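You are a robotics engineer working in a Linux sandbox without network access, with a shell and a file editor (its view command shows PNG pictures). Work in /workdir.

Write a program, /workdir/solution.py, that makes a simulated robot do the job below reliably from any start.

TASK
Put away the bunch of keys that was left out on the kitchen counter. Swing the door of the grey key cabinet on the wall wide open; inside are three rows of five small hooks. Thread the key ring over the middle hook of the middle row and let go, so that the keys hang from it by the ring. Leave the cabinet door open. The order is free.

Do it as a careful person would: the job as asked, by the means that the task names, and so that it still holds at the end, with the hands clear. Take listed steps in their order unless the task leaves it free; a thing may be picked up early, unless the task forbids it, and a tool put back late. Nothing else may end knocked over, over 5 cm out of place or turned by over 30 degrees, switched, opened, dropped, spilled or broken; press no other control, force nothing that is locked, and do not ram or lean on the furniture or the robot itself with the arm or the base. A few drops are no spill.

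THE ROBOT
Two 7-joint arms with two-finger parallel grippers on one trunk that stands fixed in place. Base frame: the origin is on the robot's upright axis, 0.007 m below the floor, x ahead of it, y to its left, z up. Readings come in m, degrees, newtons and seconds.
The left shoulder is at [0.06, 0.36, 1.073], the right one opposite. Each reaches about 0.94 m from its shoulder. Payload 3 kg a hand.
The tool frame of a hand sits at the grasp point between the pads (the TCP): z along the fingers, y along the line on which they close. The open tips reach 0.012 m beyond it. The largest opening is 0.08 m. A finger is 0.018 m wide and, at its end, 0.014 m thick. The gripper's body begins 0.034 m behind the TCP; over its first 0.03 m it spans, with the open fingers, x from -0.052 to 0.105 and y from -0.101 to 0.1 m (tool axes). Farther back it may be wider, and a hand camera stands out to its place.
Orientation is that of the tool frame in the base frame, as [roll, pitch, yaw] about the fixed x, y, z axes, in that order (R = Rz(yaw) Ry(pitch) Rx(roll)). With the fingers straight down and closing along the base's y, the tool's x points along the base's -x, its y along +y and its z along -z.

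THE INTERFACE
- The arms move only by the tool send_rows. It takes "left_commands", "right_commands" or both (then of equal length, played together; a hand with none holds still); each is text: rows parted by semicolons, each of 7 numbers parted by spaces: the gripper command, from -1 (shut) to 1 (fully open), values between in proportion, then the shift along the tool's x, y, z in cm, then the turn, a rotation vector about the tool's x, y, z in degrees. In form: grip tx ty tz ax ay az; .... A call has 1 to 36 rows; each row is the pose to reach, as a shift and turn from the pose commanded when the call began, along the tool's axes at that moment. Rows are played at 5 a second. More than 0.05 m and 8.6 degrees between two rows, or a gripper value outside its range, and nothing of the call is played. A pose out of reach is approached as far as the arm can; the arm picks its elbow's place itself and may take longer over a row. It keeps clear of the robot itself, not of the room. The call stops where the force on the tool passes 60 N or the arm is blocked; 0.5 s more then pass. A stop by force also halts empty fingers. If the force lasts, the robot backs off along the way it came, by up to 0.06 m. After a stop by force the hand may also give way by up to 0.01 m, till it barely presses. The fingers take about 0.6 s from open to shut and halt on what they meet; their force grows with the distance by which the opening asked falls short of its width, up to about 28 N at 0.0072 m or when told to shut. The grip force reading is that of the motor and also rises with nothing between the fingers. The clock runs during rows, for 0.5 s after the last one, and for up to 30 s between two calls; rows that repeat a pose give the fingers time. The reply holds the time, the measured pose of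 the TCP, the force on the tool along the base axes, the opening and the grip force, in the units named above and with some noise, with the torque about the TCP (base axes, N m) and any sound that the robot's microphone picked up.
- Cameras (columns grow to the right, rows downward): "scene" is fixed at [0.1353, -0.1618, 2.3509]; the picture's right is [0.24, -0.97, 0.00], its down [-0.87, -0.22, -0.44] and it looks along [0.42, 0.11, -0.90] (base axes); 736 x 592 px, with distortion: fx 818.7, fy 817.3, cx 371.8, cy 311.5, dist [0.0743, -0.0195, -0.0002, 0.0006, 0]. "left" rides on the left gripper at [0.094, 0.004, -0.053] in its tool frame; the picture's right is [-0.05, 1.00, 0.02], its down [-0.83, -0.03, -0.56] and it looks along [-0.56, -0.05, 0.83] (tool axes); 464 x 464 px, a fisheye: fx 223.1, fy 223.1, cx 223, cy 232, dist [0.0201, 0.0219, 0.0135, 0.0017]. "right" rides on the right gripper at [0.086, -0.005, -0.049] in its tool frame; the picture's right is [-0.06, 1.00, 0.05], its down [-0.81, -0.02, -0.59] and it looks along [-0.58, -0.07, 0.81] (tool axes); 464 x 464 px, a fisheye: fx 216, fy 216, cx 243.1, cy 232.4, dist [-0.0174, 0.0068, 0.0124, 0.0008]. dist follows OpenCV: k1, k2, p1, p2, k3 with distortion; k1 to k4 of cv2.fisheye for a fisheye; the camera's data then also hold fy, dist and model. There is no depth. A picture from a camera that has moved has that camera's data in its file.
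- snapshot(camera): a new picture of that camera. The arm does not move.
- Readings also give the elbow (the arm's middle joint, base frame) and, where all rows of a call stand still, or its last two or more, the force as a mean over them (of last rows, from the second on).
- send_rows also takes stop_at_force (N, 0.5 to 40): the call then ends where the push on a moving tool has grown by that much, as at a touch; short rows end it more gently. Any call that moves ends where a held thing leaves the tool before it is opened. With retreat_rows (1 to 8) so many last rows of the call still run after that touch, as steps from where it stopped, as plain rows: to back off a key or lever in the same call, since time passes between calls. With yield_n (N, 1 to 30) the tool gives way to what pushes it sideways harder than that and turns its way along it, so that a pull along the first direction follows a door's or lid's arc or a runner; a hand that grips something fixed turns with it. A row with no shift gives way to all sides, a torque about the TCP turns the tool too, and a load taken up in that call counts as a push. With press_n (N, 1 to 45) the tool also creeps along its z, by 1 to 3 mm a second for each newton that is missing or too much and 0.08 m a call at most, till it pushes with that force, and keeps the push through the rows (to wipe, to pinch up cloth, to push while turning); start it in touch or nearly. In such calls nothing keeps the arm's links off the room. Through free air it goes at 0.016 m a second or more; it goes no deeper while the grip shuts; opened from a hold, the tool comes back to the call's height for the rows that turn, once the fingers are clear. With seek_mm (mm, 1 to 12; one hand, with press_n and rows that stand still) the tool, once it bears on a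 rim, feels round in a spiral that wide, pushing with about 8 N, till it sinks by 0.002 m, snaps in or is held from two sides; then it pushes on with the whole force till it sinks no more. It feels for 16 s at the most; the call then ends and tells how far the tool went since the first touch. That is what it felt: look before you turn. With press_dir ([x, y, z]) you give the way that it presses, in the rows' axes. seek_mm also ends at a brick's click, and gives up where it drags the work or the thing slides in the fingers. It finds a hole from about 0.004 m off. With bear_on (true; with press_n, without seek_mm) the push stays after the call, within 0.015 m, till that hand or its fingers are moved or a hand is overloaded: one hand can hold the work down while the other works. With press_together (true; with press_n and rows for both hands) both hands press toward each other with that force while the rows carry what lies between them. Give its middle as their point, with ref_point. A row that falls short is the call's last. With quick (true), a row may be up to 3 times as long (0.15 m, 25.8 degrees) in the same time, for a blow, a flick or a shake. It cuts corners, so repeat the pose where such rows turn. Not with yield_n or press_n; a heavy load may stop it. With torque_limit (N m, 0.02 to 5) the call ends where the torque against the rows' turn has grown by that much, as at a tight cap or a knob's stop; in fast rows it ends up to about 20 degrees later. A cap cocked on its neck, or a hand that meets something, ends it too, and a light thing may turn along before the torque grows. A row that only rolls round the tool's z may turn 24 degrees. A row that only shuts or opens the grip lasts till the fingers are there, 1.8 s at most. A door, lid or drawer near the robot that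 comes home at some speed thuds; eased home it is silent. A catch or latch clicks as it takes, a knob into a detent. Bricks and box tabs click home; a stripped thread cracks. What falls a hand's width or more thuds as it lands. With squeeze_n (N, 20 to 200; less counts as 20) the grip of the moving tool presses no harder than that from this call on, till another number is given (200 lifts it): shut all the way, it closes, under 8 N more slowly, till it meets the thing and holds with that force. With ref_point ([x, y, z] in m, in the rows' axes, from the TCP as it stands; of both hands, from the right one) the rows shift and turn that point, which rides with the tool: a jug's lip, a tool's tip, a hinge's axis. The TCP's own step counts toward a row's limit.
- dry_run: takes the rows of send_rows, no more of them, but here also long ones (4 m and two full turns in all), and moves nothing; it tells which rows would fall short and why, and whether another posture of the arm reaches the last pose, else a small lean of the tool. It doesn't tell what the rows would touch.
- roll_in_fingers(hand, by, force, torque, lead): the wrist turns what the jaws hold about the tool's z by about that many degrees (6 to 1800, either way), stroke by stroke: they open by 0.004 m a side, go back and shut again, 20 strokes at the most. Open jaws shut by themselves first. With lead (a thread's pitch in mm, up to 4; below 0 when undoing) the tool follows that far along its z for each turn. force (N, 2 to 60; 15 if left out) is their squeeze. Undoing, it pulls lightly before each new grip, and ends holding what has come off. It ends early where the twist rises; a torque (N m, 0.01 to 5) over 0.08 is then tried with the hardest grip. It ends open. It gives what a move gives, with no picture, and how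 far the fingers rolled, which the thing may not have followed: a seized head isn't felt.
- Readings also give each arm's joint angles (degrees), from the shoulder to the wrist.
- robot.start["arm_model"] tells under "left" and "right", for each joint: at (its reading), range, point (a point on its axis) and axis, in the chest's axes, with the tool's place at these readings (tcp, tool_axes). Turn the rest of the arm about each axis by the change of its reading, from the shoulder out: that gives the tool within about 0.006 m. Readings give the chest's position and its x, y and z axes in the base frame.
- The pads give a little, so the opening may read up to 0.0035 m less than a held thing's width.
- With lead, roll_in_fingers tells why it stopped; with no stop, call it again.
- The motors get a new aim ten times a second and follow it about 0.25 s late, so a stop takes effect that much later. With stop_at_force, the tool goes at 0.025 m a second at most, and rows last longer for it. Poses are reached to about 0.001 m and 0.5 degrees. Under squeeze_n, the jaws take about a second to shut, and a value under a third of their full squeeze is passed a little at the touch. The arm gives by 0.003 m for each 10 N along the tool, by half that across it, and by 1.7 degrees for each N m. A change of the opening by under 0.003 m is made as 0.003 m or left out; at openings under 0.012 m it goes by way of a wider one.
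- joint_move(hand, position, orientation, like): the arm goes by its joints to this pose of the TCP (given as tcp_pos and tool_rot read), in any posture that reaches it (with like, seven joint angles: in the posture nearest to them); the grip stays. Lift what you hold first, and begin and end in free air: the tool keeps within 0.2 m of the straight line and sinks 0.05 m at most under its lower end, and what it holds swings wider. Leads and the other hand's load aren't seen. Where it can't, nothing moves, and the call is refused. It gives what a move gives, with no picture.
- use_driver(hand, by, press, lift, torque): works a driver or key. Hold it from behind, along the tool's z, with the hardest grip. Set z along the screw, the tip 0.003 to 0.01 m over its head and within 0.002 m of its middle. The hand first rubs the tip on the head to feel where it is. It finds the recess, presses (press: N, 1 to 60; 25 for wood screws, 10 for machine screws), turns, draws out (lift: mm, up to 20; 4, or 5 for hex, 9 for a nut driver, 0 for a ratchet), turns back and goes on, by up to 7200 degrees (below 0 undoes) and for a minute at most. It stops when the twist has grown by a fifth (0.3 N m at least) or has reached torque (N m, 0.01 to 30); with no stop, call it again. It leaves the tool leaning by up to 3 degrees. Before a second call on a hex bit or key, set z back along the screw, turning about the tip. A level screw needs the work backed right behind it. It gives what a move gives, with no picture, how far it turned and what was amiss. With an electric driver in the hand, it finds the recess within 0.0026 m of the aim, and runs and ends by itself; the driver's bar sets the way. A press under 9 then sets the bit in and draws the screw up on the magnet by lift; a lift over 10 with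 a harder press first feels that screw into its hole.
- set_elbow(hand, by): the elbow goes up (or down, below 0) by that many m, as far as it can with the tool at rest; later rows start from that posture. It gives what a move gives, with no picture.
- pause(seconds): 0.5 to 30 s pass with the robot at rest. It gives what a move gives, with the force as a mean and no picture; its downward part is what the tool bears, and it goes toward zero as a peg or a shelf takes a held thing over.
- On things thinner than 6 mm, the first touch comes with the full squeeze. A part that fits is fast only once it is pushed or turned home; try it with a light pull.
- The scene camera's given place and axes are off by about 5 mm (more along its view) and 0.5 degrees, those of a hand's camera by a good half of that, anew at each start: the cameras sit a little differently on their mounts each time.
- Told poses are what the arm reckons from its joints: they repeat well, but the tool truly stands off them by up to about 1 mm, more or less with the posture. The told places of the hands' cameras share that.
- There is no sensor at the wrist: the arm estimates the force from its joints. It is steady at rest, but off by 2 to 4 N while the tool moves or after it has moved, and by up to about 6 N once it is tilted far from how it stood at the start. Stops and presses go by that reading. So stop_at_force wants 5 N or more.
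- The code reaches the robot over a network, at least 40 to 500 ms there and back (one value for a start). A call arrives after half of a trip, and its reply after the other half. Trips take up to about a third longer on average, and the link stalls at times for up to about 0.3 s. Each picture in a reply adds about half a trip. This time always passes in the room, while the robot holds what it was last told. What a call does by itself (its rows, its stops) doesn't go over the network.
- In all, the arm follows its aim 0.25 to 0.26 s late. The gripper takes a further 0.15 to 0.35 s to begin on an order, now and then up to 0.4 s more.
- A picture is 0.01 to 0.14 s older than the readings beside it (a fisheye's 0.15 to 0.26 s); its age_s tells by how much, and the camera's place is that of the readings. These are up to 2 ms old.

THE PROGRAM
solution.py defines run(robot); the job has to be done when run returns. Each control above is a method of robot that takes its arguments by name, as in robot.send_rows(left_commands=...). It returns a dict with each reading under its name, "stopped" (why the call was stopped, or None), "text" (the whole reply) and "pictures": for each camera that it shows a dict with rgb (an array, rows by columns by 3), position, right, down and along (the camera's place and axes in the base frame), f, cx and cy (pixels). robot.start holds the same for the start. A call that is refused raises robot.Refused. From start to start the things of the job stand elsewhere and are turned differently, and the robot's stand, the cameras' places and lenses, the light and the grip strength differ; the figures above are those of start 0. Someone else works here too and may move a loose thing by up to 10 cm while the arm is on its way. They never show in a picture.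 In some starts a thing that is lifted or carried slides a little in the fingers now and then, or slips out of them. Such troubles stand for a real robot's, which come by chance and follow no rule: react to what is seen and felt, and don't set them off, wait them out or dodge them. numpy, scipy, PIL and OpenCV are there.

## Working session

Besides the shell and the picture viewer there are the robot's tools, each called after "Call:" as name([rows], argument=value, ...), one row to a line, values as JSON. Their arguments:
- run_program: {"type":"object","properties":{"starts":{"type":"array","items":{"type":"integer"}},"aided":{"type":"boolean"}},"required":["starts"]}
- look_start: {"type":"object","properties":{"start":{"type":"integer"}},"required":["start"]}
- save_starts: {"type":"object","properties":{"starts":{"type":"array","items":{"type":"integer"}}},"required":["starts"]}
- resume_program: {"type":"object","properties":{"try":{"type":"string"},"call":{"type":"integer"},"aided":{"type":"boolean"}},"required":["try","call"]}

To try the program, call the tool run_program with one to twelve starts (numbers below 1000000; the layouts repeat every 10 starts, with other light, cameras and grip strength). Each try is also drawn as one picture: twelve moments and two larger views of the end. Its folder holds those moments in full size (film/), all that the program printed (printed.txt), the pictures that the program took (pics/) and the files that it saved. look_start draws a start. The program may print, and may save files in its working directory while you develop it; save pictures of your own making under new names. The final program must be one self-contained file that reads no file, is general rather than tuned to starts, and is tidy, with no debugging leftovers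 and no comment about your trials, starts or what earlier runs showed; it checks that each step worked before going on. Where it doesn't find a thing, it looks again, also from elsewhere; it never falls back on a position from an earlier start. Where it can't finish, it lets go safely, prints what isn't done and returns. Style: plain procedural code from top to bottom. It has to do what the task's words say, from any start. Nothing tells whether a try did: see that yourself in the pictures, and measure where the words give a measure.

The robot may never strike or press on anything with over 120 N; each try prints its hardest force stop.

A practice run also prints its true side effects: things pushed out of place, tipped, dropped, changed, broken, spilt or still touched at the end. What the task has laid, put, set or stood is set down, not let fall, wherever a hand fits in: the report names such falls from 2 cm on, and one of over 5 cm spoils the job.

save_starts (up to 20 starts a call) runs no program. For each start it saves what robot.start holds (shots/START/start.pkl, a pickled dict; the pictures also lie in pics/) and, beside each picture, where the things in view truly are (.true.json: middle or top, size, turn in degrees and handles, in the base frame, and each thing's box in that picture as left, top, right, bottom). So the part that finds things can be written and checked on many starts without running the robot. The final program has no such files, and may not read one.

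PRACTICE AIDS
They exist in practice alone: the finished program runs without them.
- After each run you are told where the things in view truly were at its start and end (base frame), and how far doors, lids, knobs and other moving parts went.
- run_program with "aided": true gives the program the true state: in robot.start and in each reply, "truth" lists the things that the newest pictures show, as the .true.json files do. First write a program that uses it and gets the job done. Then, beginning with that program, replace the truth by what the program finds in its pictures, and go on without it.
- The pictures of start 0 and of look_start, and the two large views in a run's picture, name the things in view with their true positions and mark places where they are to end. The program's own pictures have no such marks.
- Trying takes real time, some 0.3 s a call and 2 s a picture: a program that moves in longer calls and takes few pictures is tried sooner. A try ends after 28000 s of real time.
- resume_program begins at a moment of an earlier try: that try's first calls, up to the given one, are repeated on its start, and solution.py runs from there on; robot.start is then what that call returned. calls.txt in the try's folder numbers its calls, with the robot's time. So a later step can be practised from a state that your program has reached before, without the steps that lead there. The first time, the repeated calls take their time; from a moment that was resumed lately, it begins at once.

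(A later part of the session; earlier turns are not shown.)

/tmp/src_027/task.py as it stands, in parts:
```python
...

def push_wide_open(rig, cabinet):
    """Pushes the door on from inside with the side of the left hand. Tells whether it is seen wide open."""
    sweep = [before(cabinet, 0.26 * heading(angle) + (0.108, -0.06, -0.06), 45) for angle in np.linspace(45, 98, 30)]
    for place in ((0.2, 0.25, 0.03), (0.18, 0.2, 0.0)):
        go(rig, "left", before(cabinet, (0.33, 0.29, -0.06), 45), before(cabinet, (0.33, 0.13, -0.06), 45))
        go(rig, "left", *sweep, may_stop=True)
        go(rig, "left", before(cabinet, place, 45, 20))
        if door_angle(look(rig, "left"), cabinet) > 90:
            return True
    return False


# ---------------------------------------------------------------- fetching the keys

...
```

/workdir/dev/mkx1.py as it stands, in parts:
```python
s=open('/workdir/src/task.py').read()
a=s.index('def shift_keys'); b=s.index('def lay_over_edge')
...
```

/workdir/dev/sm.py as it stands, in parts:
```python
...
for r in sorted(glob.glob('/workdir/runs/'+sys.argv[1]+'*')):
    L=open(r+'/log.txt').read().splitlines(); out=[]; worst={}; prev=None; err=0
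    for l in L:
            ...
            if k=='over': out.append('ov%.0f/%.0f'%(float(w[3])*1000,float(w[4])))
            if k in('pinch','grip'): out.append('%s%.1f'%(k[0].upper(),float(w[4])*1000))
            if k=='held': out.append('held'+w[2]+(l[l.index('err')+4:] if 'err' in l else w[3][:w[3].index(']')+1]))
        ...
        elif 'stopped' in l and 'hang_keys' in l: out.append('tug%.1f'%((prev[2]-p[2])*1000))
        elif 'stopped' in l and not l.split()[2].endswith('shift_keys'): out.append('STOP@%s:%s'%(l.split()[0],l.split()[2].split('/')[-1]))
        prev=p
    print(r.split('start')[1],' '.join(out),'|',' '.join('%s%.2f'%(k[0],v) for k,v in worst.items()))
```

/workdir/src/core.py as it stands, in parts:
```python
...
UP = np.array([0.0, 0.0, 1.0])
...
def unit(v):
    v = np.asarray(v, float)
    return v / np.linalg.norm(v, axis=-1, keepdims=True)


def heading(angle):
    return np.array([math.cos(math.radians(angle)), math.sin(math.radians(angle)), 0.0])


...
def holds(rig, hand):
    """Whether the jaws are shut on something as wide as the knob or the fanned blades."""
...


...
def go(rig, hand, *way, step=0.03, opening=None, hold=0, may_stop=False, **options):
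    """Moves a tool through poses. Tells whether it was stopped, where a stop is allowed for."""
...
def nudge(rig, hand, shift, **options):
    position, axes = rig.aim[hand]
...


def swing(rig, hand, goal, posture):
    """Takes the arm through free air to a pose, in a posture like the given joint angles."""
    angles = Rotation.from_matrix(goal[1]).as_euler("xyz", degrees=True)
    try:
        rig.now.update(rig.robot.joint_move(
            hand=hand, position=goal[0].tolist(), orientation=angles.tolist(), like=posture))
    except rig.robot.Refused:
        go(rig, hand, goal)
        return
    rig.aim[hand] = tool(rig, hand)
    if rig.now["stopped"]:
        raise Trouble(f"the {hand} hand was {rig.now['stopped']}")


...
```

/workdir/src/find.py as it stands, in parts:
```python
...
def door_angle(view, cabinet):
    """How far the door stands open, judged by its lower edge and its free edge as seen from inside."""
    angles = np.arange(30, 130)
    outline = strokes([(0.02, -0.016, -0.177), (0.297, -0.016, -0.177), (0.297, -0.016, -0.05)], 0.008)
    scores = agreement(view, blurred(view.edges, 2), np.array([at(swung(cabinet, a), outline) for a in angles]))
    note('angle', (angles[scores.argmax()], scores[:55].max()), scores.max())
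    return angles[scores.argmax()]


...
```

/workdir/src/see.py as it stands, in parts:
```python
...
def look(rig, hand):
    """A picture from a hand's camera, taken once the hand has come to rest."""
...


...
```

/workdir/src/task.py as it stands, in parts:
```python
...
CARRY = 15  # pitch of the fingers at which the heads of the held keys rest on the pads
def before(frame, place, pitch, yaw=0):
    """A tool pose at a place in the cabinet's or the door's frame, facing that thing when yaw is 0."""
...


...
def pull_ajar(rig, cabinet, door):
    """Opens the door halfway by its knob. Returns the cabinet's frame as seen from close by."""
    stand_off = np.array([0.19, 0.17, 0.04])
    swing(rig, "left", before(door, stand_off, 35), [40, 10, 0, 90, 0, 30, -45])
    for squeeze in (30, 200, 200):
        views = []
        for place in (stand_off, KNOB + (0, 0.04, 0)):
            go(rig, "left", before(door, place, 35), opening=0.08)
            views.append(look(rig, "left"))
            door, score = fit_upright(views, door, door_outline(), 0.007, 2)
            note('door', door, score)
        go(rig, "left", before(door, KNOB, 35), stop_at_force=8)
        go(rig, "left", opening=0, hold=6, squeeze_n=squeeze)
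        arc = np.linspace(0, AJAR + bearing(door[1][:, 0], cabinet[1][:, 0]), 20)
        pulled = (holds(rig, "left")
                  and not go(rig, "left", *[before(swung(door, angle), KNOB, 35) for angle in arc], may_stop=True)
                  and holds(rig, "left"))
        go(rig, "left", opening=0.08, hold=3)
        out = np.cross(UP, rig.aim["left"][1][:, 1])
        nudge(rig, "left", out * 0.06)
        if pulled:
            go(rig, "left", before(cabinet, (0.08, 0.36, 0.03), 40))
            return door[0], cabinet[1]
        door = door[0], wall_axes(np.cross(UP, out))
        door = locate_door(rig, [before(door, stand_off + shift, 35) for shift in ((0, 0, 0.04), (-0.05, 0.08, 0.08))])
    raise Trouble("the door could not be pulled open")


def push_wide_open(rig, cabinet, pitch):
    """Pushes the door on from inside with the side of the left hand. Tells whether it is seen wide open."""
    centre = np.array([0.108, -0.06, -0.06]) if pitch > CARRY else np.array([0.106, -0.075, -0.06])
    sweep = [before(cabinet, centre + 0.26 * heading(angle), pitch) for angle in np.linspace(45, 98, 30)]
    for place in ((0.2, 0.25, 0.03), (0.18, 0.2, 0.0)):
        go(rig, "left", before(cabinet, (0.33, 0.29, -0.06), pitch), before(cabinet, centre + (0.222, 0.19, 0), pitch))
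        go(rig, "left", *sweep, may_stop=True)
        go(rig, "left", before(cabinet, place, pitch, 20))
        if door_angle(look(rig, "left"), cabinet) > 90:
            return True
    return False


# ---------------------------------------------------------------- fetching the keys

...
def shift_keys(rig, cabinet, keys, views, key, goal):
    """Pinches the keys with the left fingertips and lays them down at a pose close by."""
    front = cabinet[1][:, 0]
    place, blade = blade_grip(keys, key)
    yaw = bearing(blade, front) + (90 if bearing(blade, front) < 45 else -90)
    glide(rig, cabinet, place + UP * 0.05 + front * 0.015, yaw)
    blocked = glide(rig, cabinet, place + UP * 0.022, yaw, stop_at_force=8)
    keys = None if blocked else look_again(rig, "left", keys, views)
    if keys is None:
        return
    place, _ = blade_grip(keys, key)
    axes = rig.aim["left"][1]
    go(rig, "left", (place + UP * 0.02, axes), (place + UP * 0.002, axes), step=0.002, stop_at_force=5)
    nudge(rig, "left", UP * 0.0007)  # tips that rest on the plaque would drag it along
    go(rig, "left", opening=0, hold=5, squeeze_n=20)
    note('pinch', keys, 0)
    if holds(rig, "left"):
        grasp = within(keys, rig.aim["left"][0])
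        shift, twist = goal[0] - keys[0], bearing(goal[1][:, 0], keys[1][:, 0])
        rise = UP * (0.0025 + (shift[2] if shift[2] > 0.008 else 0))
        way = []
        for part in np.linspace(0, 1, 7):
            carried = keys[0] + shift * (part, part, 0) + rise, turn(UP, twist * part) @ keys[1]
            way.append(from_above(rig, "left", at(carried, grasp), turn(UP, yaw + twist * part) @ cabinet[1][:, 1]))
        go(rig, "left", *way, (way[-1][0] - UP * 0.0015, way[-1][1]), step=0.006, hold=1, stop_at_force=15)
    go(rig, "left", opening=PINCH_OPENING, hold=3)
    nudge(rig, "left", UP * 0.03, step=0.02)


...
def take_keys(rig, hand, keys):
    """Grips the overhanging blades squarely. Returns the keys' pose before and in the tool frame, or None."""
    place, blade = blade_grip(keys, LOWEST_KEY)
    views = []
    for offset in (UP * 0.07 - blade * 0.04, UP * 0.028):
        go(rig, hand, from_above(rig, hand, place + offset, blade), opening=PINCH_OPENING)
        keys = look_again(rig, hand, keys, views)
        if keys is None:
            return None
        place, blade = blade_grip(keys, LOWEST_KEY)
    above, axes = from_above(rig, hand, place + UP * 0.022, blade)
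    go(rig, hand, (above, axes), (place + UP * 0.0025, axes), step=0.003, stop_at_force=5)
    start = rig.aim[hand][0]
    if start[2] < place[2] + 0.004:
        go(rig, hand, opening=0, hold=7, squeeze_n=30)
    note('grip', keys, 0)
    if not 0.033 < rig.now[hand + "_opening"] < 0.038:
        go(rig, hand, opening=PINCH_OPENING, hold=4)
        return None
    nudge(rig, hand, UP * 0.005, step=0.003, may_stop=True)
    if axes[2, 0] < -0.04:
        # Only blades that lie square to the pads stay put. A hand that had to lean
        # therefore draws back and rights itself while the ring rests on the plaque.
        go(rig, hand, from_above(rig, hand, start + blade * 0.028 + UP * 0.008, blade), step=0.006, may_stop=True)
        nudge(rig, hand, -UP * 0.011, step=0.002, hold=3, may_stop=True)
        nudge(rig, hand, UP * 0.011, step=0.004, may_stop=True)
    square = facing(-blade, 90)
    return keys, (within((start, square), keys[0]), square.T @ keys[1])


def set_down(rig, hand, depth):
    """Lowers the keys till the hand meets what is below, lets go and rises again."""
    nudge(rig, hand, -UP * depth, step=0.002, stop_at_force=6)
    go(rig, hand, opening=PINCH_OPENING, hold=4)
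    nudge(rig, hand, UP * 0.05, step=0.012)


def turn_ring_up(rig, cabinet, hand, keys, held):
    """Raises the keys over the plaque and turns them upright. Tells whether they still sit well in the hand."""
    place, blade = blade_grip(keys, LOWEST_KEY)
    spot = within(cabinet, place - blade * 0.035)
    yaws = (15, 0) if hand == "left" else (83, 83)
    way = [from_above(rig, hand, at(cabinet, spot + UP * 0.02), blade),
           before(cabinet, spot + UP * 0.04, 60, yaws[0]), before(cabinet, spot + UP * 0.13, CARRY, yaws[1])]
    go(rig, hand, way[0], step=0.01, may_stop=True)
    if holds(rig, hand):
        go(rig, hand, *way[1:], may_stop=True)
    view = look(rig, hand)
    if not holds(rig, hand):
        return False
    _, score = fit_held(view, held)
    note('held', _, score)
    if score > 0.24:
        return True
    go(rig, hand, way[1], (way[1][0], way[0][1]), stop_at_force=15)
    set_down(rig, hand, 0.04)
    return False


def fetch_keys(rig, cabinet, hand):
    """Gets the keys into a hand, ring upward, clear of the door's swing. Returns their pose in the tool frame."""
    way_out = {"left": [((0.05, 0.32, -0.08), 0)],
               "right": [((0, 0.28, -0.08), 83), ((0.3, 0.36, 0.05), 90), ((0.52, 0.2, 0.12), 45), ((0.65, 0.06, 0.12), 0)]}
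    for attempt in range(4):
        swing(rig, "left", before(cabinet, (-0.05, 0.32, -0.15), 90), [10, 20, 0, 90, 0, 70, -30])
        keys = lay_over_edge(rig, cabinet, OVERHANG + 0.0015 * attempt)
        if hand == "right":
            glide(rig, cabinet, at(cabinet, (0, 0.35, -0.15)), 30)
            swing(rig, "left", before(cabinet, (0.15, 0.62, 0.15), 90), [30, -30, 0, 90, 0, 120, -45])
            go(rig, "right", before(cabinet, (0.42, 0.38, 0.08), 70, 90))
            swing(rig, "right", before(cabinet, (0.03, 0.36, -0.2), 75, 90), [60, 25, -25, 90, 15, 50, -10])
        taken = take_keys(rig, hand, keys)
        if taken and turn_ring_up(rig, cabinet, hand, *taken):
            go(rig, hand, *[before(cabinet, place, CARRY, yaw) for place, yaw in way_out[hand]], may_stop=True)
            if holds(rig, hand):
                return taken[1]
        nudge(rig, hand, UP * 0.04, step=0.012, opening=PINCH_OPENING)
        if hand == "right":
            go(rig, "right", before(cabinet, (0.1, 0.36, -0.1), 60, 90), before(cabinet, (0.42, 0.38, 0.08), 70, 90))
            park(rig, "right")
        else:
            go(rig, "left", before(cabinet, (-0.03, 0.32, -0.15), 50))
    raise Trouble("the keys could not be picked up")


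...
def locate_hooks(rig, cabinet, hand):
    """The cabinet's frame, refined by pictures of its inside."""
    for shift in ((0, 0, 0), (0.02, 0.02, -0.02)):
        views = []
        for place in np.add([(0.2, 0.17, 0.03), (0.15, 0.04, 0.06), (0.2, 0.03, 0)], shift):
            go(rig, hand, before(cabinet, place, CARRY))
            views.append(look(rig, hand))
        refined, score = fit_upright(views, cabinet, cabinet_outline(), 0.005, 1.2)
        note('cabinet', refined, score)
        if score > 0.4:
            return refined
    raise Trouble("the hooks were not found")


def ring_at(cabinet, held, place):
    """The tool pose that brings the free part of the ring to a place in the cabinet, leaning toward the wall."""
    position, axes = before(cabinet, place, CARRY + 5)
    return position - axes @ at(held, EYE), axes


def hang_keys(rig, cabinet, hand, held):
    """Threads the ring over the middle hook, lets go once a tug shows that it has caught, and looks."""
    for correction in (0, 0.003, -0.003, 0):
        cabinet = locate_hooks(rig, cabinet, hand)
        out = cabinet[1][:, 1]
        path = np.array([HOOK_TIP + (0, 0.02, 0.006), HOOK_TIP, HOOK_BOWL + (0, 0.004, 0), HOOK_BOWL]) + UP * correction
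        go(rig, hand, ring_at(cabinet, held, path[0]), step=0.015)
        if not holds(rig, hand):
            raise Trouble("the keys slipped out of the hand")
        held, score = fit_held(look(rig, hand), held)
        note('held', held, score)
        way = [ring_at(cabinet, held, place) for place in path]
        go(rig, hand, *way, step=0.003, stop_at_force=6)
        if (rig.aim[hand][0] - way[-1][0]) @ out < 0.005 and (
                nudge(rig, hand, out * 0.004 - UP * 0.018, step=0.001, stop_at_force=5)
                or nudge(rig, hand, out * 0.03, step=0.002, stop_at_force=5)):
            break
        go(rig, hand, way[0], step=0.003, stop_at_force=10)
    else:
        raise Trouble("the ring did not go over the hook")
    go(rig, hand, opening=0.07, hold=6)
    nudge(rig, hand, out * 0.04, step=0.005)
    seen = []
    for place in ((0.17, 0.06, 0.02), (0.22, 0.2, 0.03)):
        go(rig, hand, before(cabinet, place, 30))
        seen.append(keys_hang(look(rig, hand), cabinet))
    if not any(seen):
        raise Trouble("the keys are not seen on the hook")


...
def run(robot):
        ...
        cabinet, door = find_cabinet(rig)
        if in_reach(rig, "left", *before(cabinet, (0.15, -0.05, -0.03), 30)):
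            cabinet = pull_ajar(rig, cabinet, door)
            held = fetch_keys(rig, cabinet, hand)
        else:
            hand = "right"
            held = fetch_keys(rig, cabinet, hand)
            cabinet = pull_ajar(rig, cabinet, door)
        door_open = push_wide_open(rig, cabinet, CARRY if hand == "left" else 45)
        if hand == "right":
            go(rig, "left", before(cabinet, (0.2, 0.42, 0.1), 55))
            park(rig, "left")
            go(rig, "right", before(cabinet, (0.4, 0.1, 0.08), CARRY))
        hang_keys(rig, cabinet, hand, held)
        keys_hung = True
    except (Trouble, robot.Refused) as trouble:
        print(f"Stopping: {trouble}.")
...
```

```bash
cd /workdir; python - <<'EOF'
s=open('src/core.py').read()
s=s.replace('''def swing(rig''','''def feel(rig, hand, shift, step=0.002):
    """Shifts a tool slowly and tells whether it met something. Only a stop that recurs on the spot counts."""
    position, axes = rig.aim[hand]
    last_stop = None
    for _ in range(5):
        if not go(rig, hand, (position + shift, axes), step=step, hold=2, stop_at_force=6):
            return False
        stop = rig.aim[hand][0] @ unit(shift)
        if last_stop is not None and stop < last_stop + 0.0015:
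            break
        last_stop = stop
    return True


def swing(rig''')
open('src/core.py','w').write(s)

s=open('src/task.py').read()
a=s.index('def push_wide_open'); b=s.index('# ---------------------------------------------------------------- fetching')
s=s[:a]+'''def push_wide_open(rig, cabinet):
    """Pushes the door on from inside with the side of the left hand. Tells whether it is seen wide open."""
    sweep = [before(cabinet, 0.26 * heading(angle) + (0.106, -0.075, 0.11), CARRY) for angle in np.linspace(45, 98, 30)]
    for place in ((0.2, 0.26, 0.14), (0.18, 0.2, 0.11)):
        go(rig, "left", before(cabinet, (0.33, 0.29, 0.11), CARRY), before(cabinet, (0.33, 0.115, 0.11), CARRY))
        go(rig, "left", *sweep, may_stop=True)
        go(rig, "left", before(cabinet, place, CARRY, 20))
        if door_angle(look(rig, "left"), cabinet) > 90:
            return True
    return False


'''+s[b:]
s=s.replace('push_wide_open(rig, cabinet, CARRY if hand == "left" else 45)','push_wide_open(rig, cabinet)')
s=s.replace('''    go(rig, "left", (place + UP * 0.02, axes), (place + UP * 0.002, axes), step=0.002, stop_at_force=5)
''','''    go(rig, "left", (place + UP * 0.02, axes), step=0.004)
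    feel(rig, "left", -UP * 0.019)
''')
s=s.replace('''    go(rig, hand, (above, axes), (place + UP * 0.0025, axes), step=0.003, stop_at_force=5)
    start = rig.aim[hand][0]
    if start[2] < place[2] + 0.004:
        go(rig, hand, opening=0, hold=7, squeeze_n=30)
''','''    start = place + UP * 0.0025
    go(rig, hand, (above, axes), step=0.004)
    if not feel(rig, hand, start - above):
        go(rig, hand, opening=0, hold=7, squeeze_n=30)
''')
s=s.replace('''    nudge(rig, hand, -UP * depth, step=0.002, stop_at_force=6)
''','''    feel(rig, hand, -UP * depth)
''')
s=s.replace('''place + UP * 0.022, yaw, stop_at_force=8)''','''place + UP * 0.022, yaw, stop_at_force=10)''')
s=s.replace('''KNOB, 35), stop_at_force=8)''','''KNOB, 35), stop_at_force=10)''')
s=s.replace('''        go(rig, hand, *way, step=0.003, stop_at_force=6)
        if (rig.aim[hand][0] - way[-1][0]) @ out < 0.005 and (
                nudge(rig, hand, out * 0.004 - UP * 0.018, step=0.001, stop_at_force=5)
                or nudge(rig, hand, out * 0.03, step=0.002, stop_at_force=5)):
''','''        go(rig, hand, *way, step=0.003, stop_at_force=8)
        if (rig.aim[hand][0] - way[-1][0]) @ out < 0.005 and (
                feel(rig, hand, out * 0.004 - UP * 0.018, step=0.001) or feel(rig, hand, out * 0.03)):
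''')
s=s.replace('"left": [((0.05, 0.32, -0.08), 0)]','"left": [((-0.04, 0.29, 0.11), 0)]')
s=s.replace('''            if holds(rig, hand):
                return taken[1]
''','''            if holds(rig, hand):
                if hand == "left":
                    swing(rig, hand, before(cabinet, (0.05, 0.3, 0.13), CARRY), [10, -30, 0, 110, 60, 25, -60])
                return taken[1]
''')
s=s.replace("[(0.2, 0.17, 0.03), (0.15, 0.04, 0.06), (0.2, 0.03, 0)]","[(0.2, 0.16, 0.11), (0.15, 0.035, 0.09), (0.2, 0.025, 0.03)]")
s=s.replace("CARRY + 5)","22)")
open('src/task.py','w').write(s)

s=open('src/find.py').read()
s=s.replace("judged by its lower edge","judged by its upper edge").replace("[(0.02, -0.016, -0.177), (0.297, -0.016, -0.177), (0.297, -0.016, -0.05)]","[(0.02, -0.016, 0.177), (0.297, -0.016, 0.177), (0.297, -0.016, 0.0)]")
open('src/find.py','w').write(s)
EOF
dev/mk
```

```text
950 solution.py
```

Call:
run_program(starts=[37,38], aided=true)

```text
start 37: the program ran to its end; ended at 192 s after 109 calls; force stops 0; side effects: none; picture: runs/041_start37/film.png
truly, at the start (base frame, m): key cabinet door middle [0.695, -0.189, 1.305], turned to 0.0 degrees (shut 0.0, open 105.0); bunch of keys middle [0.767, 0.076, 0.943], turned 134.0 degrees
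truly, at the end (base frame, m): key cabinet door middle [0.706, 0.045, 1.305], turned to 102.6 degrees (shut 0.0, open 105.0); bunch of keys middle [0.731, -0.224, 1.283], turned 120.0 degrees; middle third key hook top [0.73, -0.222, 1.314], turned -134.0 degrees
truly, parts that move: key cabinet door turns from 0 (shut) to 105 (open) degrees: 0 at the start, 0 to 102.6 on the way, 102.6 at the end; microwave door turns from 0 (shut) to 100 (open) degrees: 0 at the start, 0 to 0 on the way, 0 at the end; microwave time dial turns from 0 (shut) to 330 (open) degrees: -0 at the start, -0 to -0 on the way, -0 at the end; microwave stop button slides from 0 (shut) to 2 (open) mm: -0 at the start, -0 to -0 on the way, -0 at the end; coffee machine switch turns from -7 (shut) to 7 (open) degrees: -7 at the start, -7 to -7 on the way, -7 at the end; microwave start button slides from 0 (shut) to 2 (open) mm: -0 at the start, -0 to -0 on the way, -0 at the end; microwave turntable turns from 0 (shut) to 90 (open) degrees: 0 at the start, 0 to 0 on the way, 0 at the end; right counter cupboard door turns from 0 (shut) to 94 (open) degrees: 0 at the start, 0 to 0 on the way, 0 at the end
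REFUSED fetch_keys joint_move it found no way there; nothing moved
cpu 22

start 38: the program ran to its end; ended at 185 s after 108 calls; force stops 0; side effects: none; picture: runs/041_start38/film.png
truly, at the start (base frame, m): key cabinet door middle [0.627, 0.384, 1.307], turned to 18.4 degrees (shut 0.0, open 105.0); bunch of keys middle [0.534, 0.64, 0.945], turned -174.0 degrees
truly, at the end (base frame, m): key cabinet door middle [0.526, 0.558, 1.307], turned to 102.2 degrees (shut 0.0, open 105.0); bunch of keys middle [0.724, 0.376, 1.285], turned 136.0 degrees; middle third key hook top [0.722, 0.376, 1.316], turned -92.0 degrees
truly, parts that move: key cabinet door turns from 0 (shut) to 105 (open) degrees: 18.4 at the start, 18.4 to 102.2 on the way, 102.2 at the end; microwave door turns from 0 (shut) to 100 (open) degrees: 0 at the start, 0 to 0 on the way, 0 at the end; microwave time dial turns from 0 (shut) to 330 (open) degrees: -0 at the start, -0 to -0 on the way, -0 at the end; microwave stop button slides from 0 (shut) to 2 (open) mm: -0 at the start, -0 to -0 on the way, -0 at the end; microwave start button slides from 0 (shut) to 2 (open) mm: -0 at the start, -0 to -0 on the way, -0 at the end; coffee machine switch turns from -7 (shut) to 7 (open) degrees: -7 at the start, -7 to -7 on the way, -7 at the end; microwave turntable turns from 0 (shut) to 90 (open) degrees: 0 at the start, 0 to 0 on the way, 0 at the end; right counter cupboard door turns from 0 (shut) to 94 (open) degrees: 0 at the start, 0 to 0 on the way, 0 at the end
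cpu 22
```

```bash
cd /workdir; python dev/sm.py 041; for r in 37 38; do dev/ql 041_start$r "turn_ring|push_wide|hang_keys|angle|pinch|grip|feel|fetch_keys (left|right)" 105 | sed 's/(left hand).*//'; echo; done; python dev/audit.py 041_start37 041_start38 | grep -E "turn_ring|push|hang_keys |start" | cut -c1-200
```

```text
37 ov-50/-128 STOP@34:feel STOP@35:feel P35.0 ov-19/-71 STOP@52:feel STOP@53:feel P35.6 ov15/1 G35.2 held0.70[-1.4,0.4,0.7] A101(0.55) held0.67[-1.6,0.6,1.7] tug2.7 tug0.3 | l1.08 d0.62 k0.39 p0.49 c0.62 h0.66
38 ov-52/-122 STOP@34:feel STOP@35:feel P34.9 ov-24/-74 STOP@52:feel STOP@53:feel P35.6 ov11/-1 G35.3 held0.66[0.1,-1.6,1.3] A101(0.60) held0.68[0.8,-1.5,0.4] tug4.3 tug0.3 | l1.06 d0.62 k0.39 p0.78 c0.54 h0.64
19 joint_move fetch_keys left t 42.5 o 0.0799 0.1 q [6,2,12,104,0,74,-26]  
34 feel left t 65.0 o 0.0469 0.0 q [18,41,6,76,-4,63,11] stopped in row 10 
35 feel left t 66.5 o 0.0469 0.1 q [18,41,6,76,-4,63,11] stopped in row 4 
# pinch 0.00 o 0.0350 dz 9.9
52 feel left t 94.4 o 0.0469 0.2 q [18,38,6,81,-4,61,7] stopped in row 9 
53 feel left t 95.8 o 0.0469 0.0 q [18,38,6,81,-4,61,7] stopped in row 4 
# pinch 0.00 o 0.0356 dz 9.6
72 feel left t 127.3 o 0.0466 0.2 q [29,42,-5,76,4,63,78]  
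# grip 0.00 o 0.0352 dz 2.4
75 turn_ring_up left t 132.3 o 0.0352 27.2 q [26,42,-6,72,4,66,75]  
76 turn_ring_up left t 137.7 o 0.0352 27.0 q [-33,52,62,113,-21,-25,-31]  
79 fetch_keys left t 142.4 o 0.0352 27.3 q [-90,40,122,119,-20,11,-13]  
80 fetch_keys left t 144.7 o 0.0352 27.1 q [-101,36,138,124,-22,10,-2]  
81 push_wide_open left t 148.6 o 0.0352 27.0 q [-82,-6,132,95,-28,7,33]  
82 push_wide_open left t 155.5 o 0.0352 27.3 q [-70,21,110,109,-20,5,0]  
83 push_wide_open left t 158.0 o 0.0352 27.5 q [-105,25,157,114,-72,32,67]  
# angle 0.55 101.0000 0.20
86 locate_hooks left t 161.4 o 0.0352 27.7 q [-70,11,115,106,-40,5,31]  
89 locate_hooks left t 164.8 o 0.0352 27.4 q [2,27,48,77,-40,10,21]  
92 locate_hooks left t 167.3 o 0.0352 27.5 q [16,25,30,81,-52,3,39]  
95 hang_keys left t 171.6 o 0.0352 27.4 q [12,33,36,76,-46,10,28]  
98 hang_keys left t 177.3 o 0.0352 27.5 q [17,41,35,66,-46,13,24]  
99 feel left t 179.6 o 0.0352 27.9 q [17,40,35,67,-46,12,25] stopped in row 9 
100 feel left t 181.6 o 0.0352 27.5 q [17,40,34,67,-46,12,26] stopped in row 7 
101 hang_keys left t 184.0 o 0.0704 0.1 q [17,41,35,67,-46,12,25]  
102 hang_keys left t 186.2 o 0.0704 0.0 q [13,31,34,81,-46,6,30]  
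103 hang_keys left t 187.4 o 0.0704 0.0 q [-1,21,50,87,-31,20,17]  
106 hang_keys left t 190.9 o 0.0704 0.0 q [-8,-18,51,117,34,16,-22]  

19 joint_move fetch_keys left t 38.9 o 0.0798 0.0 q [-36,-33,-2,138,-1,75,-40]  
34 feel left t 60.8 o 0.0468 0.1 q [-30,6,-1,130,0,44,8] stopped in row 8 
35 feel left t 62.1 o 0.0468 0.3 q [-30,6,-1,130,0,44,8] stopped in row 4 
# pinch 0.00 o 0.0349 dz 10.9
52 feel left t 90.7 o 0.0469 0.0 q [-26,4,-4,133,0,44,-5] stopped in row 8 
53 feel left t 92.0 o 0.0469 0.1 q [-26,4,-4,133,0,44,-5] stopped in row 4 
# pinch 0.00 o 0.0356 dz 9.6
72 feel left t 124.2 o 0.0466 0.0 q [-18,6,-7,131,1,43,72]  
# grip 0.00 o 0.0353 dz 2.8
75 turn_ring_up left t 129.4 o 0.0353 26.5 q [-20,6,-9,128,2,46,68]  
76 turn_ring_up left t 134.1 o 0.0353 26.6 q [-16,-12,-20,144,118,40,-141]  
79 fetch_keys left t 138.8 o 0.0353 27.0 q [-33,-52,-8,138,58,46,-69]  
80 joint_move fetch_keys left t 140.1 o 0.0353 27.2 q [-24,-64,-4,144,46,38,-51]  
81 push_wide_open left t 143.9 o 0.0353 26.9 q [-41,-51,46,128,61,19,-27]  
82 push_wide_open left t 150.7 o 0.0353 26.5 q [-28,-47,10,137,64,28,-60]  
83 push_wide_open left t 152.7 o 0.0353 26.7 q [-48,-77,28,141,49,38,-18]  
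# angle 0.60 101.0000 0.21
86 locate_hooks left t 155.3 o 0.0353 27.1 q [-33,-52,28,137,66,23,-46]  
89 locate_hooks left t 158.2 o 0.0353 26.8 q [-33,-25,31,121,71,10,-60]  
92 locate_hooks left t 160.9 o 0.0353 26.8 q [-22,-19,32,122,88,-3,-77]  
95 hang_keys left t 165.2 o 0.0353 27.5 q [-28,-14,34,124,72,1,-64]  
98 hang_keys left t 170.1 o 0.0353 26.7 q [-27,-6,35,119,72,-4,-67]  
99 feel left t 172.5 o 0.0353 26.4 q [-26,-6,34,118,76,-4,-70] stopped in row 9 
100 feel left t 174.0 o 0.0353 26.9 q [-25,-6,33,118,78,-5,-73] stopped in row 5 
101 hang_keys left t 176.4 o 0.0703 0.0 q [-26,-6,34,119,74,-4,-69]  
102 hang_keys left t 178.6 o 0.0703 0.1 q [-23,-14,30,124,84,-2,-76]  
103 hang_keys left t 180.6 o 0.0703 0.0 q [-39,-32,35,130,54,23,-41]  
106 hang_keys left t 184.0 o 0.0703 0.0 q [-32,-62,28,146,53,38,-33]  

041_start37
75 send_ fetch_keys/turn_ring_up left [-0.09  0.14 -0.34] {'door': (0.047, 'fore'), 'counter': (0.035, 'wrist')}
76 send_ fetch_keys/turn_ring_up left [-0.07  0.13 -0.24] {'micro': (0.057, 'hand'), 'counter': (0.047, 'cam'), 'coffee': (0.042, 'fore')}
81 send_ push_wide_open left [0.33 0.12 0.12] {'door': (0.03, 'hand')}
82 send_ push_wide_open left [0.07 0.18 0.11] {'door': (0.008, 'hand')}
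95 send_ hang_keys left [ 0.15 -0.   -0.02] {'door': (0.048, 'hand'), 'cab': (-0.009, 'wrist'), 'wall': (0.059, 'wrist')}
98 send_ hang_keys left [ 0.16 -0.03 -0.04] {'door': (0.05, 'hand'), 'cab': (-0.042, 'wrist'), 'wall': (0.026, 'wrist')}
101 send_ hang_keys left [ 0.17 -0.03 -0.05] {'door': (0.055, 'hand'), 'cab': (-0.041, 'wrist'), 'wall': (0.027, 'wrist')}
102 send_ hang_keys left [ 0.17  0.01 -0.04] {'cab': (0.0, 'wrist')}
103 send_ hang_keys left [0.17 0.06 0.02] {'cab': (0.05, 'wrist')}
041_start38
75 send_ fetch_keys/turn_ring_up left [-0.09  0.15 -0.34] {'door': (0.039, 'fore'), 'counter': (0.03, 'wrist')}
76 send_ fetch_keys/turn_ring_up left [-0.09  0.15 -0.23] {'micro': (0.038, 'hand'), 'counter': (0.055, 'cam')}
81 send_ push_wide_open left [0.32 0.12 0.11] {'door': (0.022, 'hand')}
82 send_ push_wide_open left [0.07 0.18 0.11] {'door': (0.013, 'hand')}
95 send_ hang_keys left [ 0.17 -0.   -0.02] {'cab': (-0.009, 'wrist'), 'wall': (0.059, 'wrist')}
98 send_ hang_keys left [ 0.17 -0.03 -0.04] {'door': (0.056, 'hand'), 'cab': (-0.041, 'wrist'), 'wall': (0.027, 'wrist')}
101 send_ hang_keys left [ 0.17 -0.03 -0.04] {'door': (0.054, 'hand'), 'cab': (-0.04, 'wrist'), 'wall': (0.028, 'wrist')}
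102 send_ hang_keys left [ 0.16  0.01 -0.03] {'door': (0.059, 'hand'), 'cab': (0.002, 'wrist')}
103 send_ hang_keys left [0.17 0.06 0.02] {'cab': (0.05, 'wrist')}
```

```bash
cd /workdir; python - <<'EOF'
s=open('src/task.py').read()
s=s.replace('''                if hand == "left":
                    swing(''','''                if hand == "left" and abs(rig.now["left_joint angles"][4]) > 100:  # the wrist has wound itself up
                    swing(''')
open('src/task.py','w').write(s)
s=open('dev/sm.py').read()
s=s.replace("not l.split()[2].endswith('shift_keys')","not l.split()[2].endswith('shift_keys/feel')").replace("out.append('%s%.1f'%(k[0].upper(),float(w[4])*1000))","out.append('%s%.1f/%.1f'%(k[0].upper(),float(w[4])*1000,float(w[6])))")
s=s.replace("        prev=p\n","        prev=p\n        if 'hang_keys/feel' in l: q=re.search(r' q (\\[.*?\\])',l).group(1).replace(' ','')\n").replace("prev=None; err=0","prev=None; q=''").replace("for k,v in worst.items()))","for k,v in worst.items()),q)")
open('dev/sm.py','w').write(s)
EOF
dev/mk
```

```text
950 solution.py
```

Call:
run_program(starts=[40,41,42,43,44,45,46,47,48,49], aided=true)

```text
start 40: the program ran to its end; ended at 232 s after 117 calls; force stops 0; side effects: none; picture: runs/042_start40/film.png
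truly, at the start (base frame, m): key cabinet door middle [0.709, -0.146, 1.307], turned to 18.2 degrees (shut 0.0, open 105.0); bunch of keys middle [0.748, 0.167, 0.945], turned 134.0 degrees; middle third key hook top [0.772, -0.218, 1.316], turned -136.0 degrees
truly, at the end (base frame, m): key cabinet door middle [0.756, 0.048, 1.307], turned to 102.0 degrees (shut 0.0, open 105.0); bunch of keys middle [0.773, -0.22, 1.284], turned 114.0 degrees; middle third key hook top [0.772, -0.218, 1.316], turned -136.0 degrees
truly, parts that move: key cabinet door turns from 0 (shut) to 105 (open) degrees: 18.2 at the start, 18.2 to 102 on the way, 102 at the end; microwave door turns from 0 (shut) to 100 (open) degrees: 0 at the start, 0 to 0 on the way, 0 at the end; microwave time dial turns from 0 (shut) to 330 (open) degrees: -0 at the start, -0 to -0 on the way, -0 at the end; microwave stop button slides from 0 (shut) to 2 (open) mm: -0 at the start, -0 to -0 on the way, -0 at the end; microwave start button slides from 0 (shut) to 2 (open) mm: -0 at the start, -0 to -0 on the way, -0 at the end; coffee machine switch turns from -7 (shut) to 7 (open) degrees: -7 at the start, -7 to -7 on the way, -7 at the end; microwave turntable turns from 0 (shut) to 90 (open) degrees: 0 at the start, 0 to 0 on the way, 0 at the end; right counter cupboard door turns from 0 (shut) to 94 (open) degrees: 0 at the start, 0 to 0 on the way, 0 at the end
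cpu 21

start 41: the program ran to its end; ended at 217 s after 107 calls; force stops 0; side effects: none; picture: runs/042_start41/film.png
truly, at the start (base frame, m): key cabinet door middle [0.707, -0.155, 1.297], turned to 0.0 degrees (shut 0.0, open 105.0); bunch of keys middle [0.669, 0.251, 0.935], turned 150.0 degrees; middle third key hook top [0.742, -0.188, 1.306], turned -136.0 degrees
truly, at the end (base frame, m): key cabinet door middle [0.723, 0.079, 1.297], turned to 102.6 degrees (shut 0.0, open 105.0); bunch of keys middle [0.743, -0.19, 1.275], turned 97.0 degrees; middle third key hook top [0.742, -0.188, 1.306], turned -136.0 degrees
truly, parts that move: key cabinet door turns from 0 (shut) to 105 (open) degrees: 0 at the start, 0 to 102.6 on the way, 102.6 at the end; microwave door turns from 0 (shut) to 100 (open) degrees: 0 at the start, 0 to 0 on the way, 0 at the end; microwave time dial turns from 0 (shut) to 330 (open) degrees: -0 at the start, -0 to -0 on the way, -0 at the end; microwave stop button slides from 0 (shut) to 2 (open) mm: -0 at the start, -0 to -0 on the way, -0 at the end; microwave start button slides from 0 (shut) to 2 (open) mm: -0 at the start, -0 to -0 on the way, -0 at the end; coffee machine switch turns from -7 (shut) to 7 (open) degrees: -7 at the start, -7 to -7 on the way, -7 at the end; microwave turntable turns from 0 (shut) to 90 (open) degrees: 0 at the start, 0 to 0 on the way, 0 at the end; right counter cupboard door turns from 0 (shut) to 94 (open) degrees: 0 at the start, 0 to 0 on the way, 0 at the end
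cpu 20

start 42: the program ran to its end; ended at 156 s after 89 calls; force stops 0; side effects: none; picture: runs/042_start42/film.png
truly, at the start (base frame, m): key cabinet door middle [0.714, -0.059, 1.301], turned to 14.3 degrees (shut 0.0, open 105.0); bunch of keys middle [0.738, 0.274, 0.938], turned -38.0 degrees; middle third key hook top [0.775, -0.119, 1.31], turned -133.0 degrees
truly, at the end (base frame, m): key cabinet door middle [0.745, 0.146, 1.301], turned to 102.0 degrees (shut 0.0, open 105.0); bunch of keys middle [0.775, -0.119, 1.279], turned 103.0 degrees; middle third key hook top [0.775, -0.119, 1.31], turned -133.0 degrees
truly, parts that move: key cabinet door turns from 0 (shut) to 105 (open) degrees: 14.3 at the start, 14.3 to 102 on the way, 102 at the end; microwave door turns from 0 (shut) to 100 (open) degrees: 0 at the start, 0 to 0 on the way, 0 at the end; microwave time dial turns from 0 (shut) to 330 (open) degrees: -0 at the start, -0 to -0 on the way, -0 at the end; microwave stop button slides from 0 (shut) to 2 (open) mm: -0 at the start, -0 to -0 on the way, -0 at the end; coffee machine switch turns from -7 (shut) to 7 (open) degrees: -7 at the start, -7 to -7 on the way, -7 at the end; microwave start button slides from 0 (shut) to 2 (open) mm: -0 at the start, -0 to -0 on the way, -0 at the end; microwave turntable turns from 0 (shut) to 90 (open) degrees: 0 at the start, 0 to 0 on the way, 0 at the end; right counter cupboard door turns from 0 (shut) to 94 (open) degrees: 0 at the start, 0 to 0 on the way, 0 at the end
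cpu 17

start 43: the program ran to its end; ended at 157 s after 89 calls; force stops 0; side effects: none; picture: runs/042_start43/film.png
truly, at the start (base frame, m): key cabinet door middle [0.699, -0.066, 1.294], turned to 19.4 degrees (shut 0.0, open 105.0); bunch of keys middle [0.659, 0.288, 0.931], turned -64.0 degrees
truly, at the end (base frame, m): key cabinet door middle [0.722, 0.131, 1.294], turned to 102.2 degrees (shut 0.0, open 105.0); bunch of keys middle [0.771, -0.132, 1.271], turned 117.0 degrees; middle third key hook top [0.772, -0.132, 1.303], turned -129.0 degrees
truly, parts that move: key cabinet door turns from 0 (shut) to 105 (open) degrees: 19.4 at the start, 19.4 to 102.2 on the way, 102.2 at the end; microwave door turns from 0 (shut) to 100 (open) degrees: 0 at the start, 0 to 0 on the way, 0 at the end; microwave time dial turns from 0 (shut) to 330 (open) degrees: -0 at the start, -0 to -0 on the way, -0 at the end; microwave stop button slides from 0 (shut) to 2 (open) mm: -0 at the start, -0 to -0 on the way, -0 at the end; coffee machine switch turns from -7 (shut) to 7 (open) degrees: -7 at the start, -7 to -7 on the way, -7 at the end; microwave start button slides from 0 (shut) to 2 (open) mm: -0 at the start, -0 to -0 on the way, -0 at the end; microwave turntable turns from 0 (shut) to 90 (open) degrees: 0 at the start, 0 to 0 on the way, 0 at the end; right counter cupboard door turns from 0 (shut) to 94 (open) degrees: 0 at the start, 0 to 0 on the way, 0 at the end
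cpu 17

start 44: the program ran to its end; ended at 212 s after 114 calls; force stops 0; side effects: none; picture: runs/042_start44/film.png
truly, at the start (base frame, m): key cabinet door middle [0.696, -0.281, 1.306], turned to 0.0 degrees (shut 0.0, open 105.0); bunch of keys middle [0.724, 0.113, 0.944], turned 124.0 degrees; middle third key hook top [0.727, -0.318, 1.315], turned -141.0 degrees
truly, at the end (base frame, m): key cabinet door middle [0.734, -0.051, 1.306], turned to 102.0 degrees (shut 0.0, open 105.0); bunch of keys middle [0.727, -0.319, 1.283], turned 113.0 degrees; middle third key hook top [0.727, -0.318, 1.315], turned -141.0 degrees
truly, parts that move: key cabinet door turns from 0 (shut) to 105 (open) degrees: 0 at the start, 0 to 102 on the way, 102 at the end; microwave door turns from 0 (shut) to 100 (open) degrees: 0 at the start, 0 to 0 on the way, 0 at the end; microwave time dial turns from 0 (shut) to 330 (open) degrees: -0 at the start, -0 to -0 on the way, -0 at the end; microwave stop button slides from 0 (shut) to 2 (open) mm: -0 at the start, -0 to -0 on the way, -0 at the end; microwave start button slides from 0 (shut) to 2 (open) mm: -0 at the start, -0 to -0 on the way, -0 at the end; coffee machine switch turns from -7 (shut) to 7 (open) degrees: -7 at the start, -7 to -7 on the way, -7 at the end; microwave turntable turns from 0 (shut) to 90 (open) degrees: 0 at the start, 0 to 0 on the way, 0 at the end; right counter cupboard door turns from 0 (shut) to 94 (open) degrees: 0 at the start, 0 to 0 on the way, 0 at the end
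cpu 21

start 45: the program ran to its end; ended at 169 s after 89 calls; force stops 0; side effects: none; picture: runs/042_start45/film.png
truly, at the start (base frame, m): key cabinet door middle [0.683, -0.109, 1.306], turned to 15.3 degrees (shut 0.0, open 105.0); bunch of keys middle [0.724, 0.248, 0.944], turned -34.0 degrees; middle third key hook top [0.739, -0.177, 1.315], turned -139.0 degrees
truly, at the end (base frame, m): key cabinet door middle [0.734, 0.09, 1.306], turned to 101.8 degrees (shut 0.0, open 105.0); bunch of keys middle [0.74, -0.178, 1.284], turned 98.0 degrees; middle third key hook top [0.739, -0.177, 1.315], turned -139.0 degrees
truly, parts that move: key cabinet door turns from 0 (shut) to 105 (open) degrees: 15.3 at the start, 15.3 to 101.8 on the way, 101.8 at the end; microwave door turns from 0 (shut) to 100 (open) degrees: 0 at the start, 0 to 0 on the way, 0 at the end; microwave time dial turns from 0 (shut) to 330 (open) degrees: -0 at the start, -0 to -0 on the way, -0 at the end; microwave stop button slides from 0 (shut) to 2 (open) mm: -0 at the start, -0 to -0 on the way, -0 at the end; coffee machine switch turns from -7 (shut) to 7 (open) degrees: -7 at the start, -7 to -7 on the way, -7 at the end; microwave start button slides from 0 (shut) to 2 (open) mm: -0 at the start, -0 to -0 on the way, -0 at the end; microwave turntable turns from 0 (shut) to 90 (open) degrees: 0 at the start, 0 to 0 on the way, 0 at the end; right counter cupboard door turns from 0 (shut) to 94 (open) degrees: 0 at the start, 0 to 0 on the way, 0 at the end
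cpu 17

start 46: the program ran to its end; ended at 198 s after 107 calls; force stops 0; side effects: none; picture: runs/042_start46/film.png
truly, at the start (base frame, m): key cabinet door middle [0.662, -0.12, 1.291], turned to 16.6 degrees (shut 0.0, open 105.0); bunch of keys middle [0.696, 0.243, 0.928], turned 130.0 degrees; middle third key hook top [0.72, -0.19, 1.299], turned -138.0 degrees
truly, at the end (base frame, m): key cabinet door middle [0.712, 0.076, 1.291], turned to 101.3 degrees (shut 0.0, open 105.0); bunch of keys middle [0.72, -0.192, 1.268], turned 136.0 degrees; middle third key hook top [0.72, -0.19, 1.299], turned -138.0 degrees
truly, parts that move: key cabinet door turns from 0 (shut) to 105 (open) degrees: 16.6 at the start, 16.5 to 101.3 on the way, 101.3 at the end; microwave door turns from 0 (shut) to 100 (open) degrees: 0 at the start, 0 to 0 on the way, 0 at the end; microwave time dial turns from 0 (shut) to 330 (open) degrees: -0 at the start, -0 to -0 on the way, -0 at the end; microwave stop button slides from 0 (shut) to 2 (open) mm: -0 at the start, -0 to -0 on the way, -0 at the end; microwave start button slides from 0 (shut) to 2 (open) mm: -0 at the start, -0 to -0 on the way, -0 at the end; coffee machine switch turns from -7 (shut) to 7 (open) degrees: -7 at the start, -7 to -7 on the way, -7 at the end; microwave turntable turns from 0 (shut) to 90 (open) degrees: 0 at the start, 0 to 0 on the way, 0 at the end; right counter cupboard door turns from 0 (shut) to 94 (open) degrees: 0 at the start, 0 to 0 on the way, 0 at the end
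cpu 21

start 47: the program ran to its end; ended at 212 s after 107 calls; force stops 0; side effects: none; picture: runs/042_start47/film.png
truly, at the start (base frame, m): key cabinet door middle [0.695, -0.189, 1.305], turned to 0.0 degrees (shut 0.0, open 105.0); bunch of keys middle [0.767, 0.076, 0.943], turned 134.0 degrees
truly, at the end (base frame, m): key cabinet door middle [0.705, 0.044, 1.305], turned to 101.9 degrees (shut 0.0, open 105.0); bunch of keys middle [0.732, -0.225, 1.283], turned 138.0 degrees; middle third key hook top [0.73, -0.222, 1.314], turned -134.0 degrees
truly, parts that move: key cabinet door turns from 0 (shut) to 105 (open) degrees: 0 at the start, 0 to 101.9 on the way, 101.9 at the end; microwave door turns from 0 (shut) to 100 (open) degrees: 0 at the start, 0 to 0 on the way, 0 at the end; microwave time dial turns from 0 (shut) to 330 (open) degrees: -0 at the start, -0 to -0 on the way, -0 at the end; microwave stop button slides from 0 (shut) to 2 (open) mm: -0 at the start, -0 to -0 on the way, -0 at the end; microwave start button slides from 0 (shut) to 2 (open) mm: -0 at the start, -0 to -0 on the way, -0 at the end; coffee machine switch turns from -7 (shut) to 7 (open) degrees: -7 at the start, -7 to -7 on the way, -7 at the end; microwave turntable turns from 0 (shut) to 90 (open) degrees: 0 at the start, 0 to 0 on the way, 0 at the end; right counter cupboard door turns from 0 (shut) to 94 (open) degrees: 0 at the start, 0 to 0 on the way, 0 at the end
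cpu 21

start 48: the program ran to its end; ended at 179 s after 107 calls; force stops 0; side effects: none; picture: runs/042_start48/film.png
truly, at the start (base frame, m): key cabinet door middle [0.627, 0.384, 1.307], turned to 18.4 degrees (shut 0.0, open 105.0); bunch of keys middle [0.534, 0.64, 0.945], turned -174.0 degrees
truly, at the end (base frame, m): key cabinet door middle [0.526, 0.558, 1.307], turned to 102.1 degrees (shut 0.0, open 105.0); bunch of keys middle [0.723, 0.375, 1.285], turned 180.0 degrees; middle third key hook top [0.722, 0.376, 1.316], turned -92.0 degrees
truly, parts that move: key cabinet door turns from 0 (shut) to 105 (open) degrees: 18.4 at the start, 18.4 to 102.1 on the way, 102.1 at the end; microwave door turns from 0 (shut) to 100 (open) degrees: 0 at the start, 0 to 0 on the way, 0 at the end; microwave time dial turns from 0 (shut) to 330 (open) degrees: -0 at the start, -0 to -0 on the way, -0 at the end; microwave stop button slides from 0 (shut) to 2 (open) mm: -0 at the start, -0 to -0 on the way, -0 at the end; coffee machine switch turns from -7 (shut) to 7 (open) degrees: -7 at the start, -7 to -7 on the way, -7 at the end; microwave start button slides from 0 (shut) to 2 (open) mm: -0 at the start, -0 to -0 on the way, -0 at the end; microwave turntable turns from 0 (shut) to 90 (open) degrees: 0 at the start, 0 to 0 on the way, 0 at the end; right counter cupboard door turns from 0 (shut) to 94 (open) degrees: 0 at the start, 0 to 0 on the way, 0 at the end
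cpu 21

start 49: the program ran to its end; ended at 217 s after 118 calls; force stops 0; side effects: none; picture: runs/042_start49/film.png
truly, at the start (base frame, m): key cabinet door middle [0.706, -0.168, 1.307], turned to 20.4 degrees (shut 0.0, open 105.0); bunch of keys middle [0.818, 0.085, 0.945], turned 118.0 degrees; middle third key hook top [0.768, -0.248, 1.316], turned -139.0 degrees
truly, at the end (base frame, m): key cabinet door middle [0.765, 0.02, 1.307], turned to 102.2 degrees (shut 0.0, open 105.0); bunch of keys middle [0.767, -0.248, 1.285], turned 112.0 degrees; middle third key hook top [0.768, -0.248, 1.316], turned -139.0 degrees
truly, parts that move: key cabinet door turns from 0 (shut) to 105 (open) degrees: 20.4 at the start, 20.4 to 102.2 on the way, 102.2 at the end; microwave door turns from 0 (shut) to 100 (open) degrees: 0 at the start, 0 to 0 on the way, 0 at the end; microwave time dial turns from 0 (shut) to 330 (open) degrees: -0 at the start, -0 to -0 on the way, -0 at the end; microwave stop button slides from 0 (shut) to 2 (open) mm: -0 at the start, -0 to -0 on the way, -0 at the end; coffee machine switch turns from -7 (shut) to 7 (open) degrees: -7 at the start, -7 to -7 on the way, -7 at the end; microwave start button slides from 0 (shut) to 2 (open) mm: -0 at the start, -0 to -0 on the way, -0 at the end; microwave turntable turns from 0 (shut) to 90 (open) degrees: 0 at the start, 0 to 0 on the way, 0 at the end; right counter cupboard door turns from 0 (shut) to 94 (open) degrees: 0 at the start, 0 to 0 on the way, 0 at the end
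cpu 21
```

```bash
cd /workdir; python dev/sm.py 042 | sed -E 's/(SHORT@[0-9]+:[a-z_]+ ){3,}/SHORT.. /g'
```

```text
40 ov-40/-112 P35.4/9.6 ov-12/-57 P35.7/9.8 ov13/0 G35.7/2.6 held0.43[0.2,2.8,0.8] A101(0.46) held0.57[1.8,1.6,-1.0] tug3.7 tug0.0 | l0.96 d0.49 k0.45 p0.75 c0.51 h0.55 [-93,-56,85,97,0,41,62]
41 ov-44/-106 P35.1/9.6 ov-16/-65 P35.7/10.4 ov16/3 G35.5/2.6 held0.69[-0.7,0.2,0.6] A100(0.47) held0.63[-0.3,-0.3,1.1] tug2.3 tug0.3 | l0.99 d0.54 k0.47 p0.72 c0.58 h0.66 [-97,-57,102,69,102,36,-52]
42 ov-40/76 P35.7/10.2 ov12/2 G35.7/2.9 held0.64[0.5,1.1,-0.9] A103(0.50) held0.59[1.3,-0.1,0.3] tug5.7 tug-0.1 | l0.94 d0.48 k0.43 p0.78 c0.56 h0.60 [-100,-50,107,74,101,35,-60]
43 ov-25/54 P35.4/9.2 ov16/-1 G35.4/2.6 held0.57[1.2,-0.2,0.1] A101(0.51) held0.51[-0.9,0.0,0.1] tug3.2 tug0.2 | l0.93 d0.64 k0.45 p0.73 c0.64 h0.60 [-101,-48,114,72,91,27,-52]
44 ov-56/-136 P35.0/9.1 ov-23/-76 P35.4/10.0 ov12/0 G35.4/2.1 held0.51[-0.6,0.4,0.5] A102(0.43) held0.65[-1.5,-0.2,0.2] tug4.0 tug0.6 | l1.03 d0.43 k0.43 p0.69 c0.64 h0.58 [-92,-71,74,111,28,38,41]
45 ov-37/75 P35.5/9.8 ov14/0 G35.4/2.1 held0.52[0.9,-1.9,-0.2] A102(0.49) held0.56[0.5,1.2,2.1] tug1.2 tug0.1 | l0.87 d0.59 k0.46 p0.68 c0.57 h0.54 [-96,-55,102,72,105,39,-58]
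46 ov-48/-124 P34.8/9.8 ov-23/-66 P35.6/9.5 ov13/1 G35.2/2.4 held0.64[0.3,-0.3,0.0] A101(0.44) held0.50[-0.3,-0.3,0.4] tug4.5 tug-0.2 | l0.94 d0.48 k0.41 p0.69 c0.66 h0.68 [-92,-54,102,76,105,36,-60]
47 ov-50/-128 P35.0/9.6 ov-22/-71 P35.7/9.7 ov13/1 G35.3/2.4 held0.53[-0.1,2.3,0.2] A102(0.54) held0.60[-1.0,2.7,1.0] tug2.0 tug0.0 | l0.93 d0.58 k0.33 p0.66 c0.63 h0.52 [15,42,39,65,-50,14,26]
48 ov-52/-122 P35.2/9.1 ov-22/-75 P35.5/9.4 ov14/2 G35.5/2.9 held0.65[0.5,-0.2,-0.6] A102(0.52) held0.67[0.3,-0.2,-1.0] tug4.2 tug0.3 | l1.11 d0.73 k0.40 p0.72 c0.70 h0.67 [-70,-19,70,117,92,9,-76]
49 ov-42/-115 P35.1/9.3 ov-9/-47 P35.6/9.6 ov15/-0 G35.6/2.4 held0.55[1.0,-0.1,-0.2] A103(0.58) held0.60[0.3,0.5,-0.1] tug3.6 tug0.0 | l1.07 d0.63 k0.36 p0.70 c0.64 h0.55 [-93,-52,86,98,-6,41,66]
```

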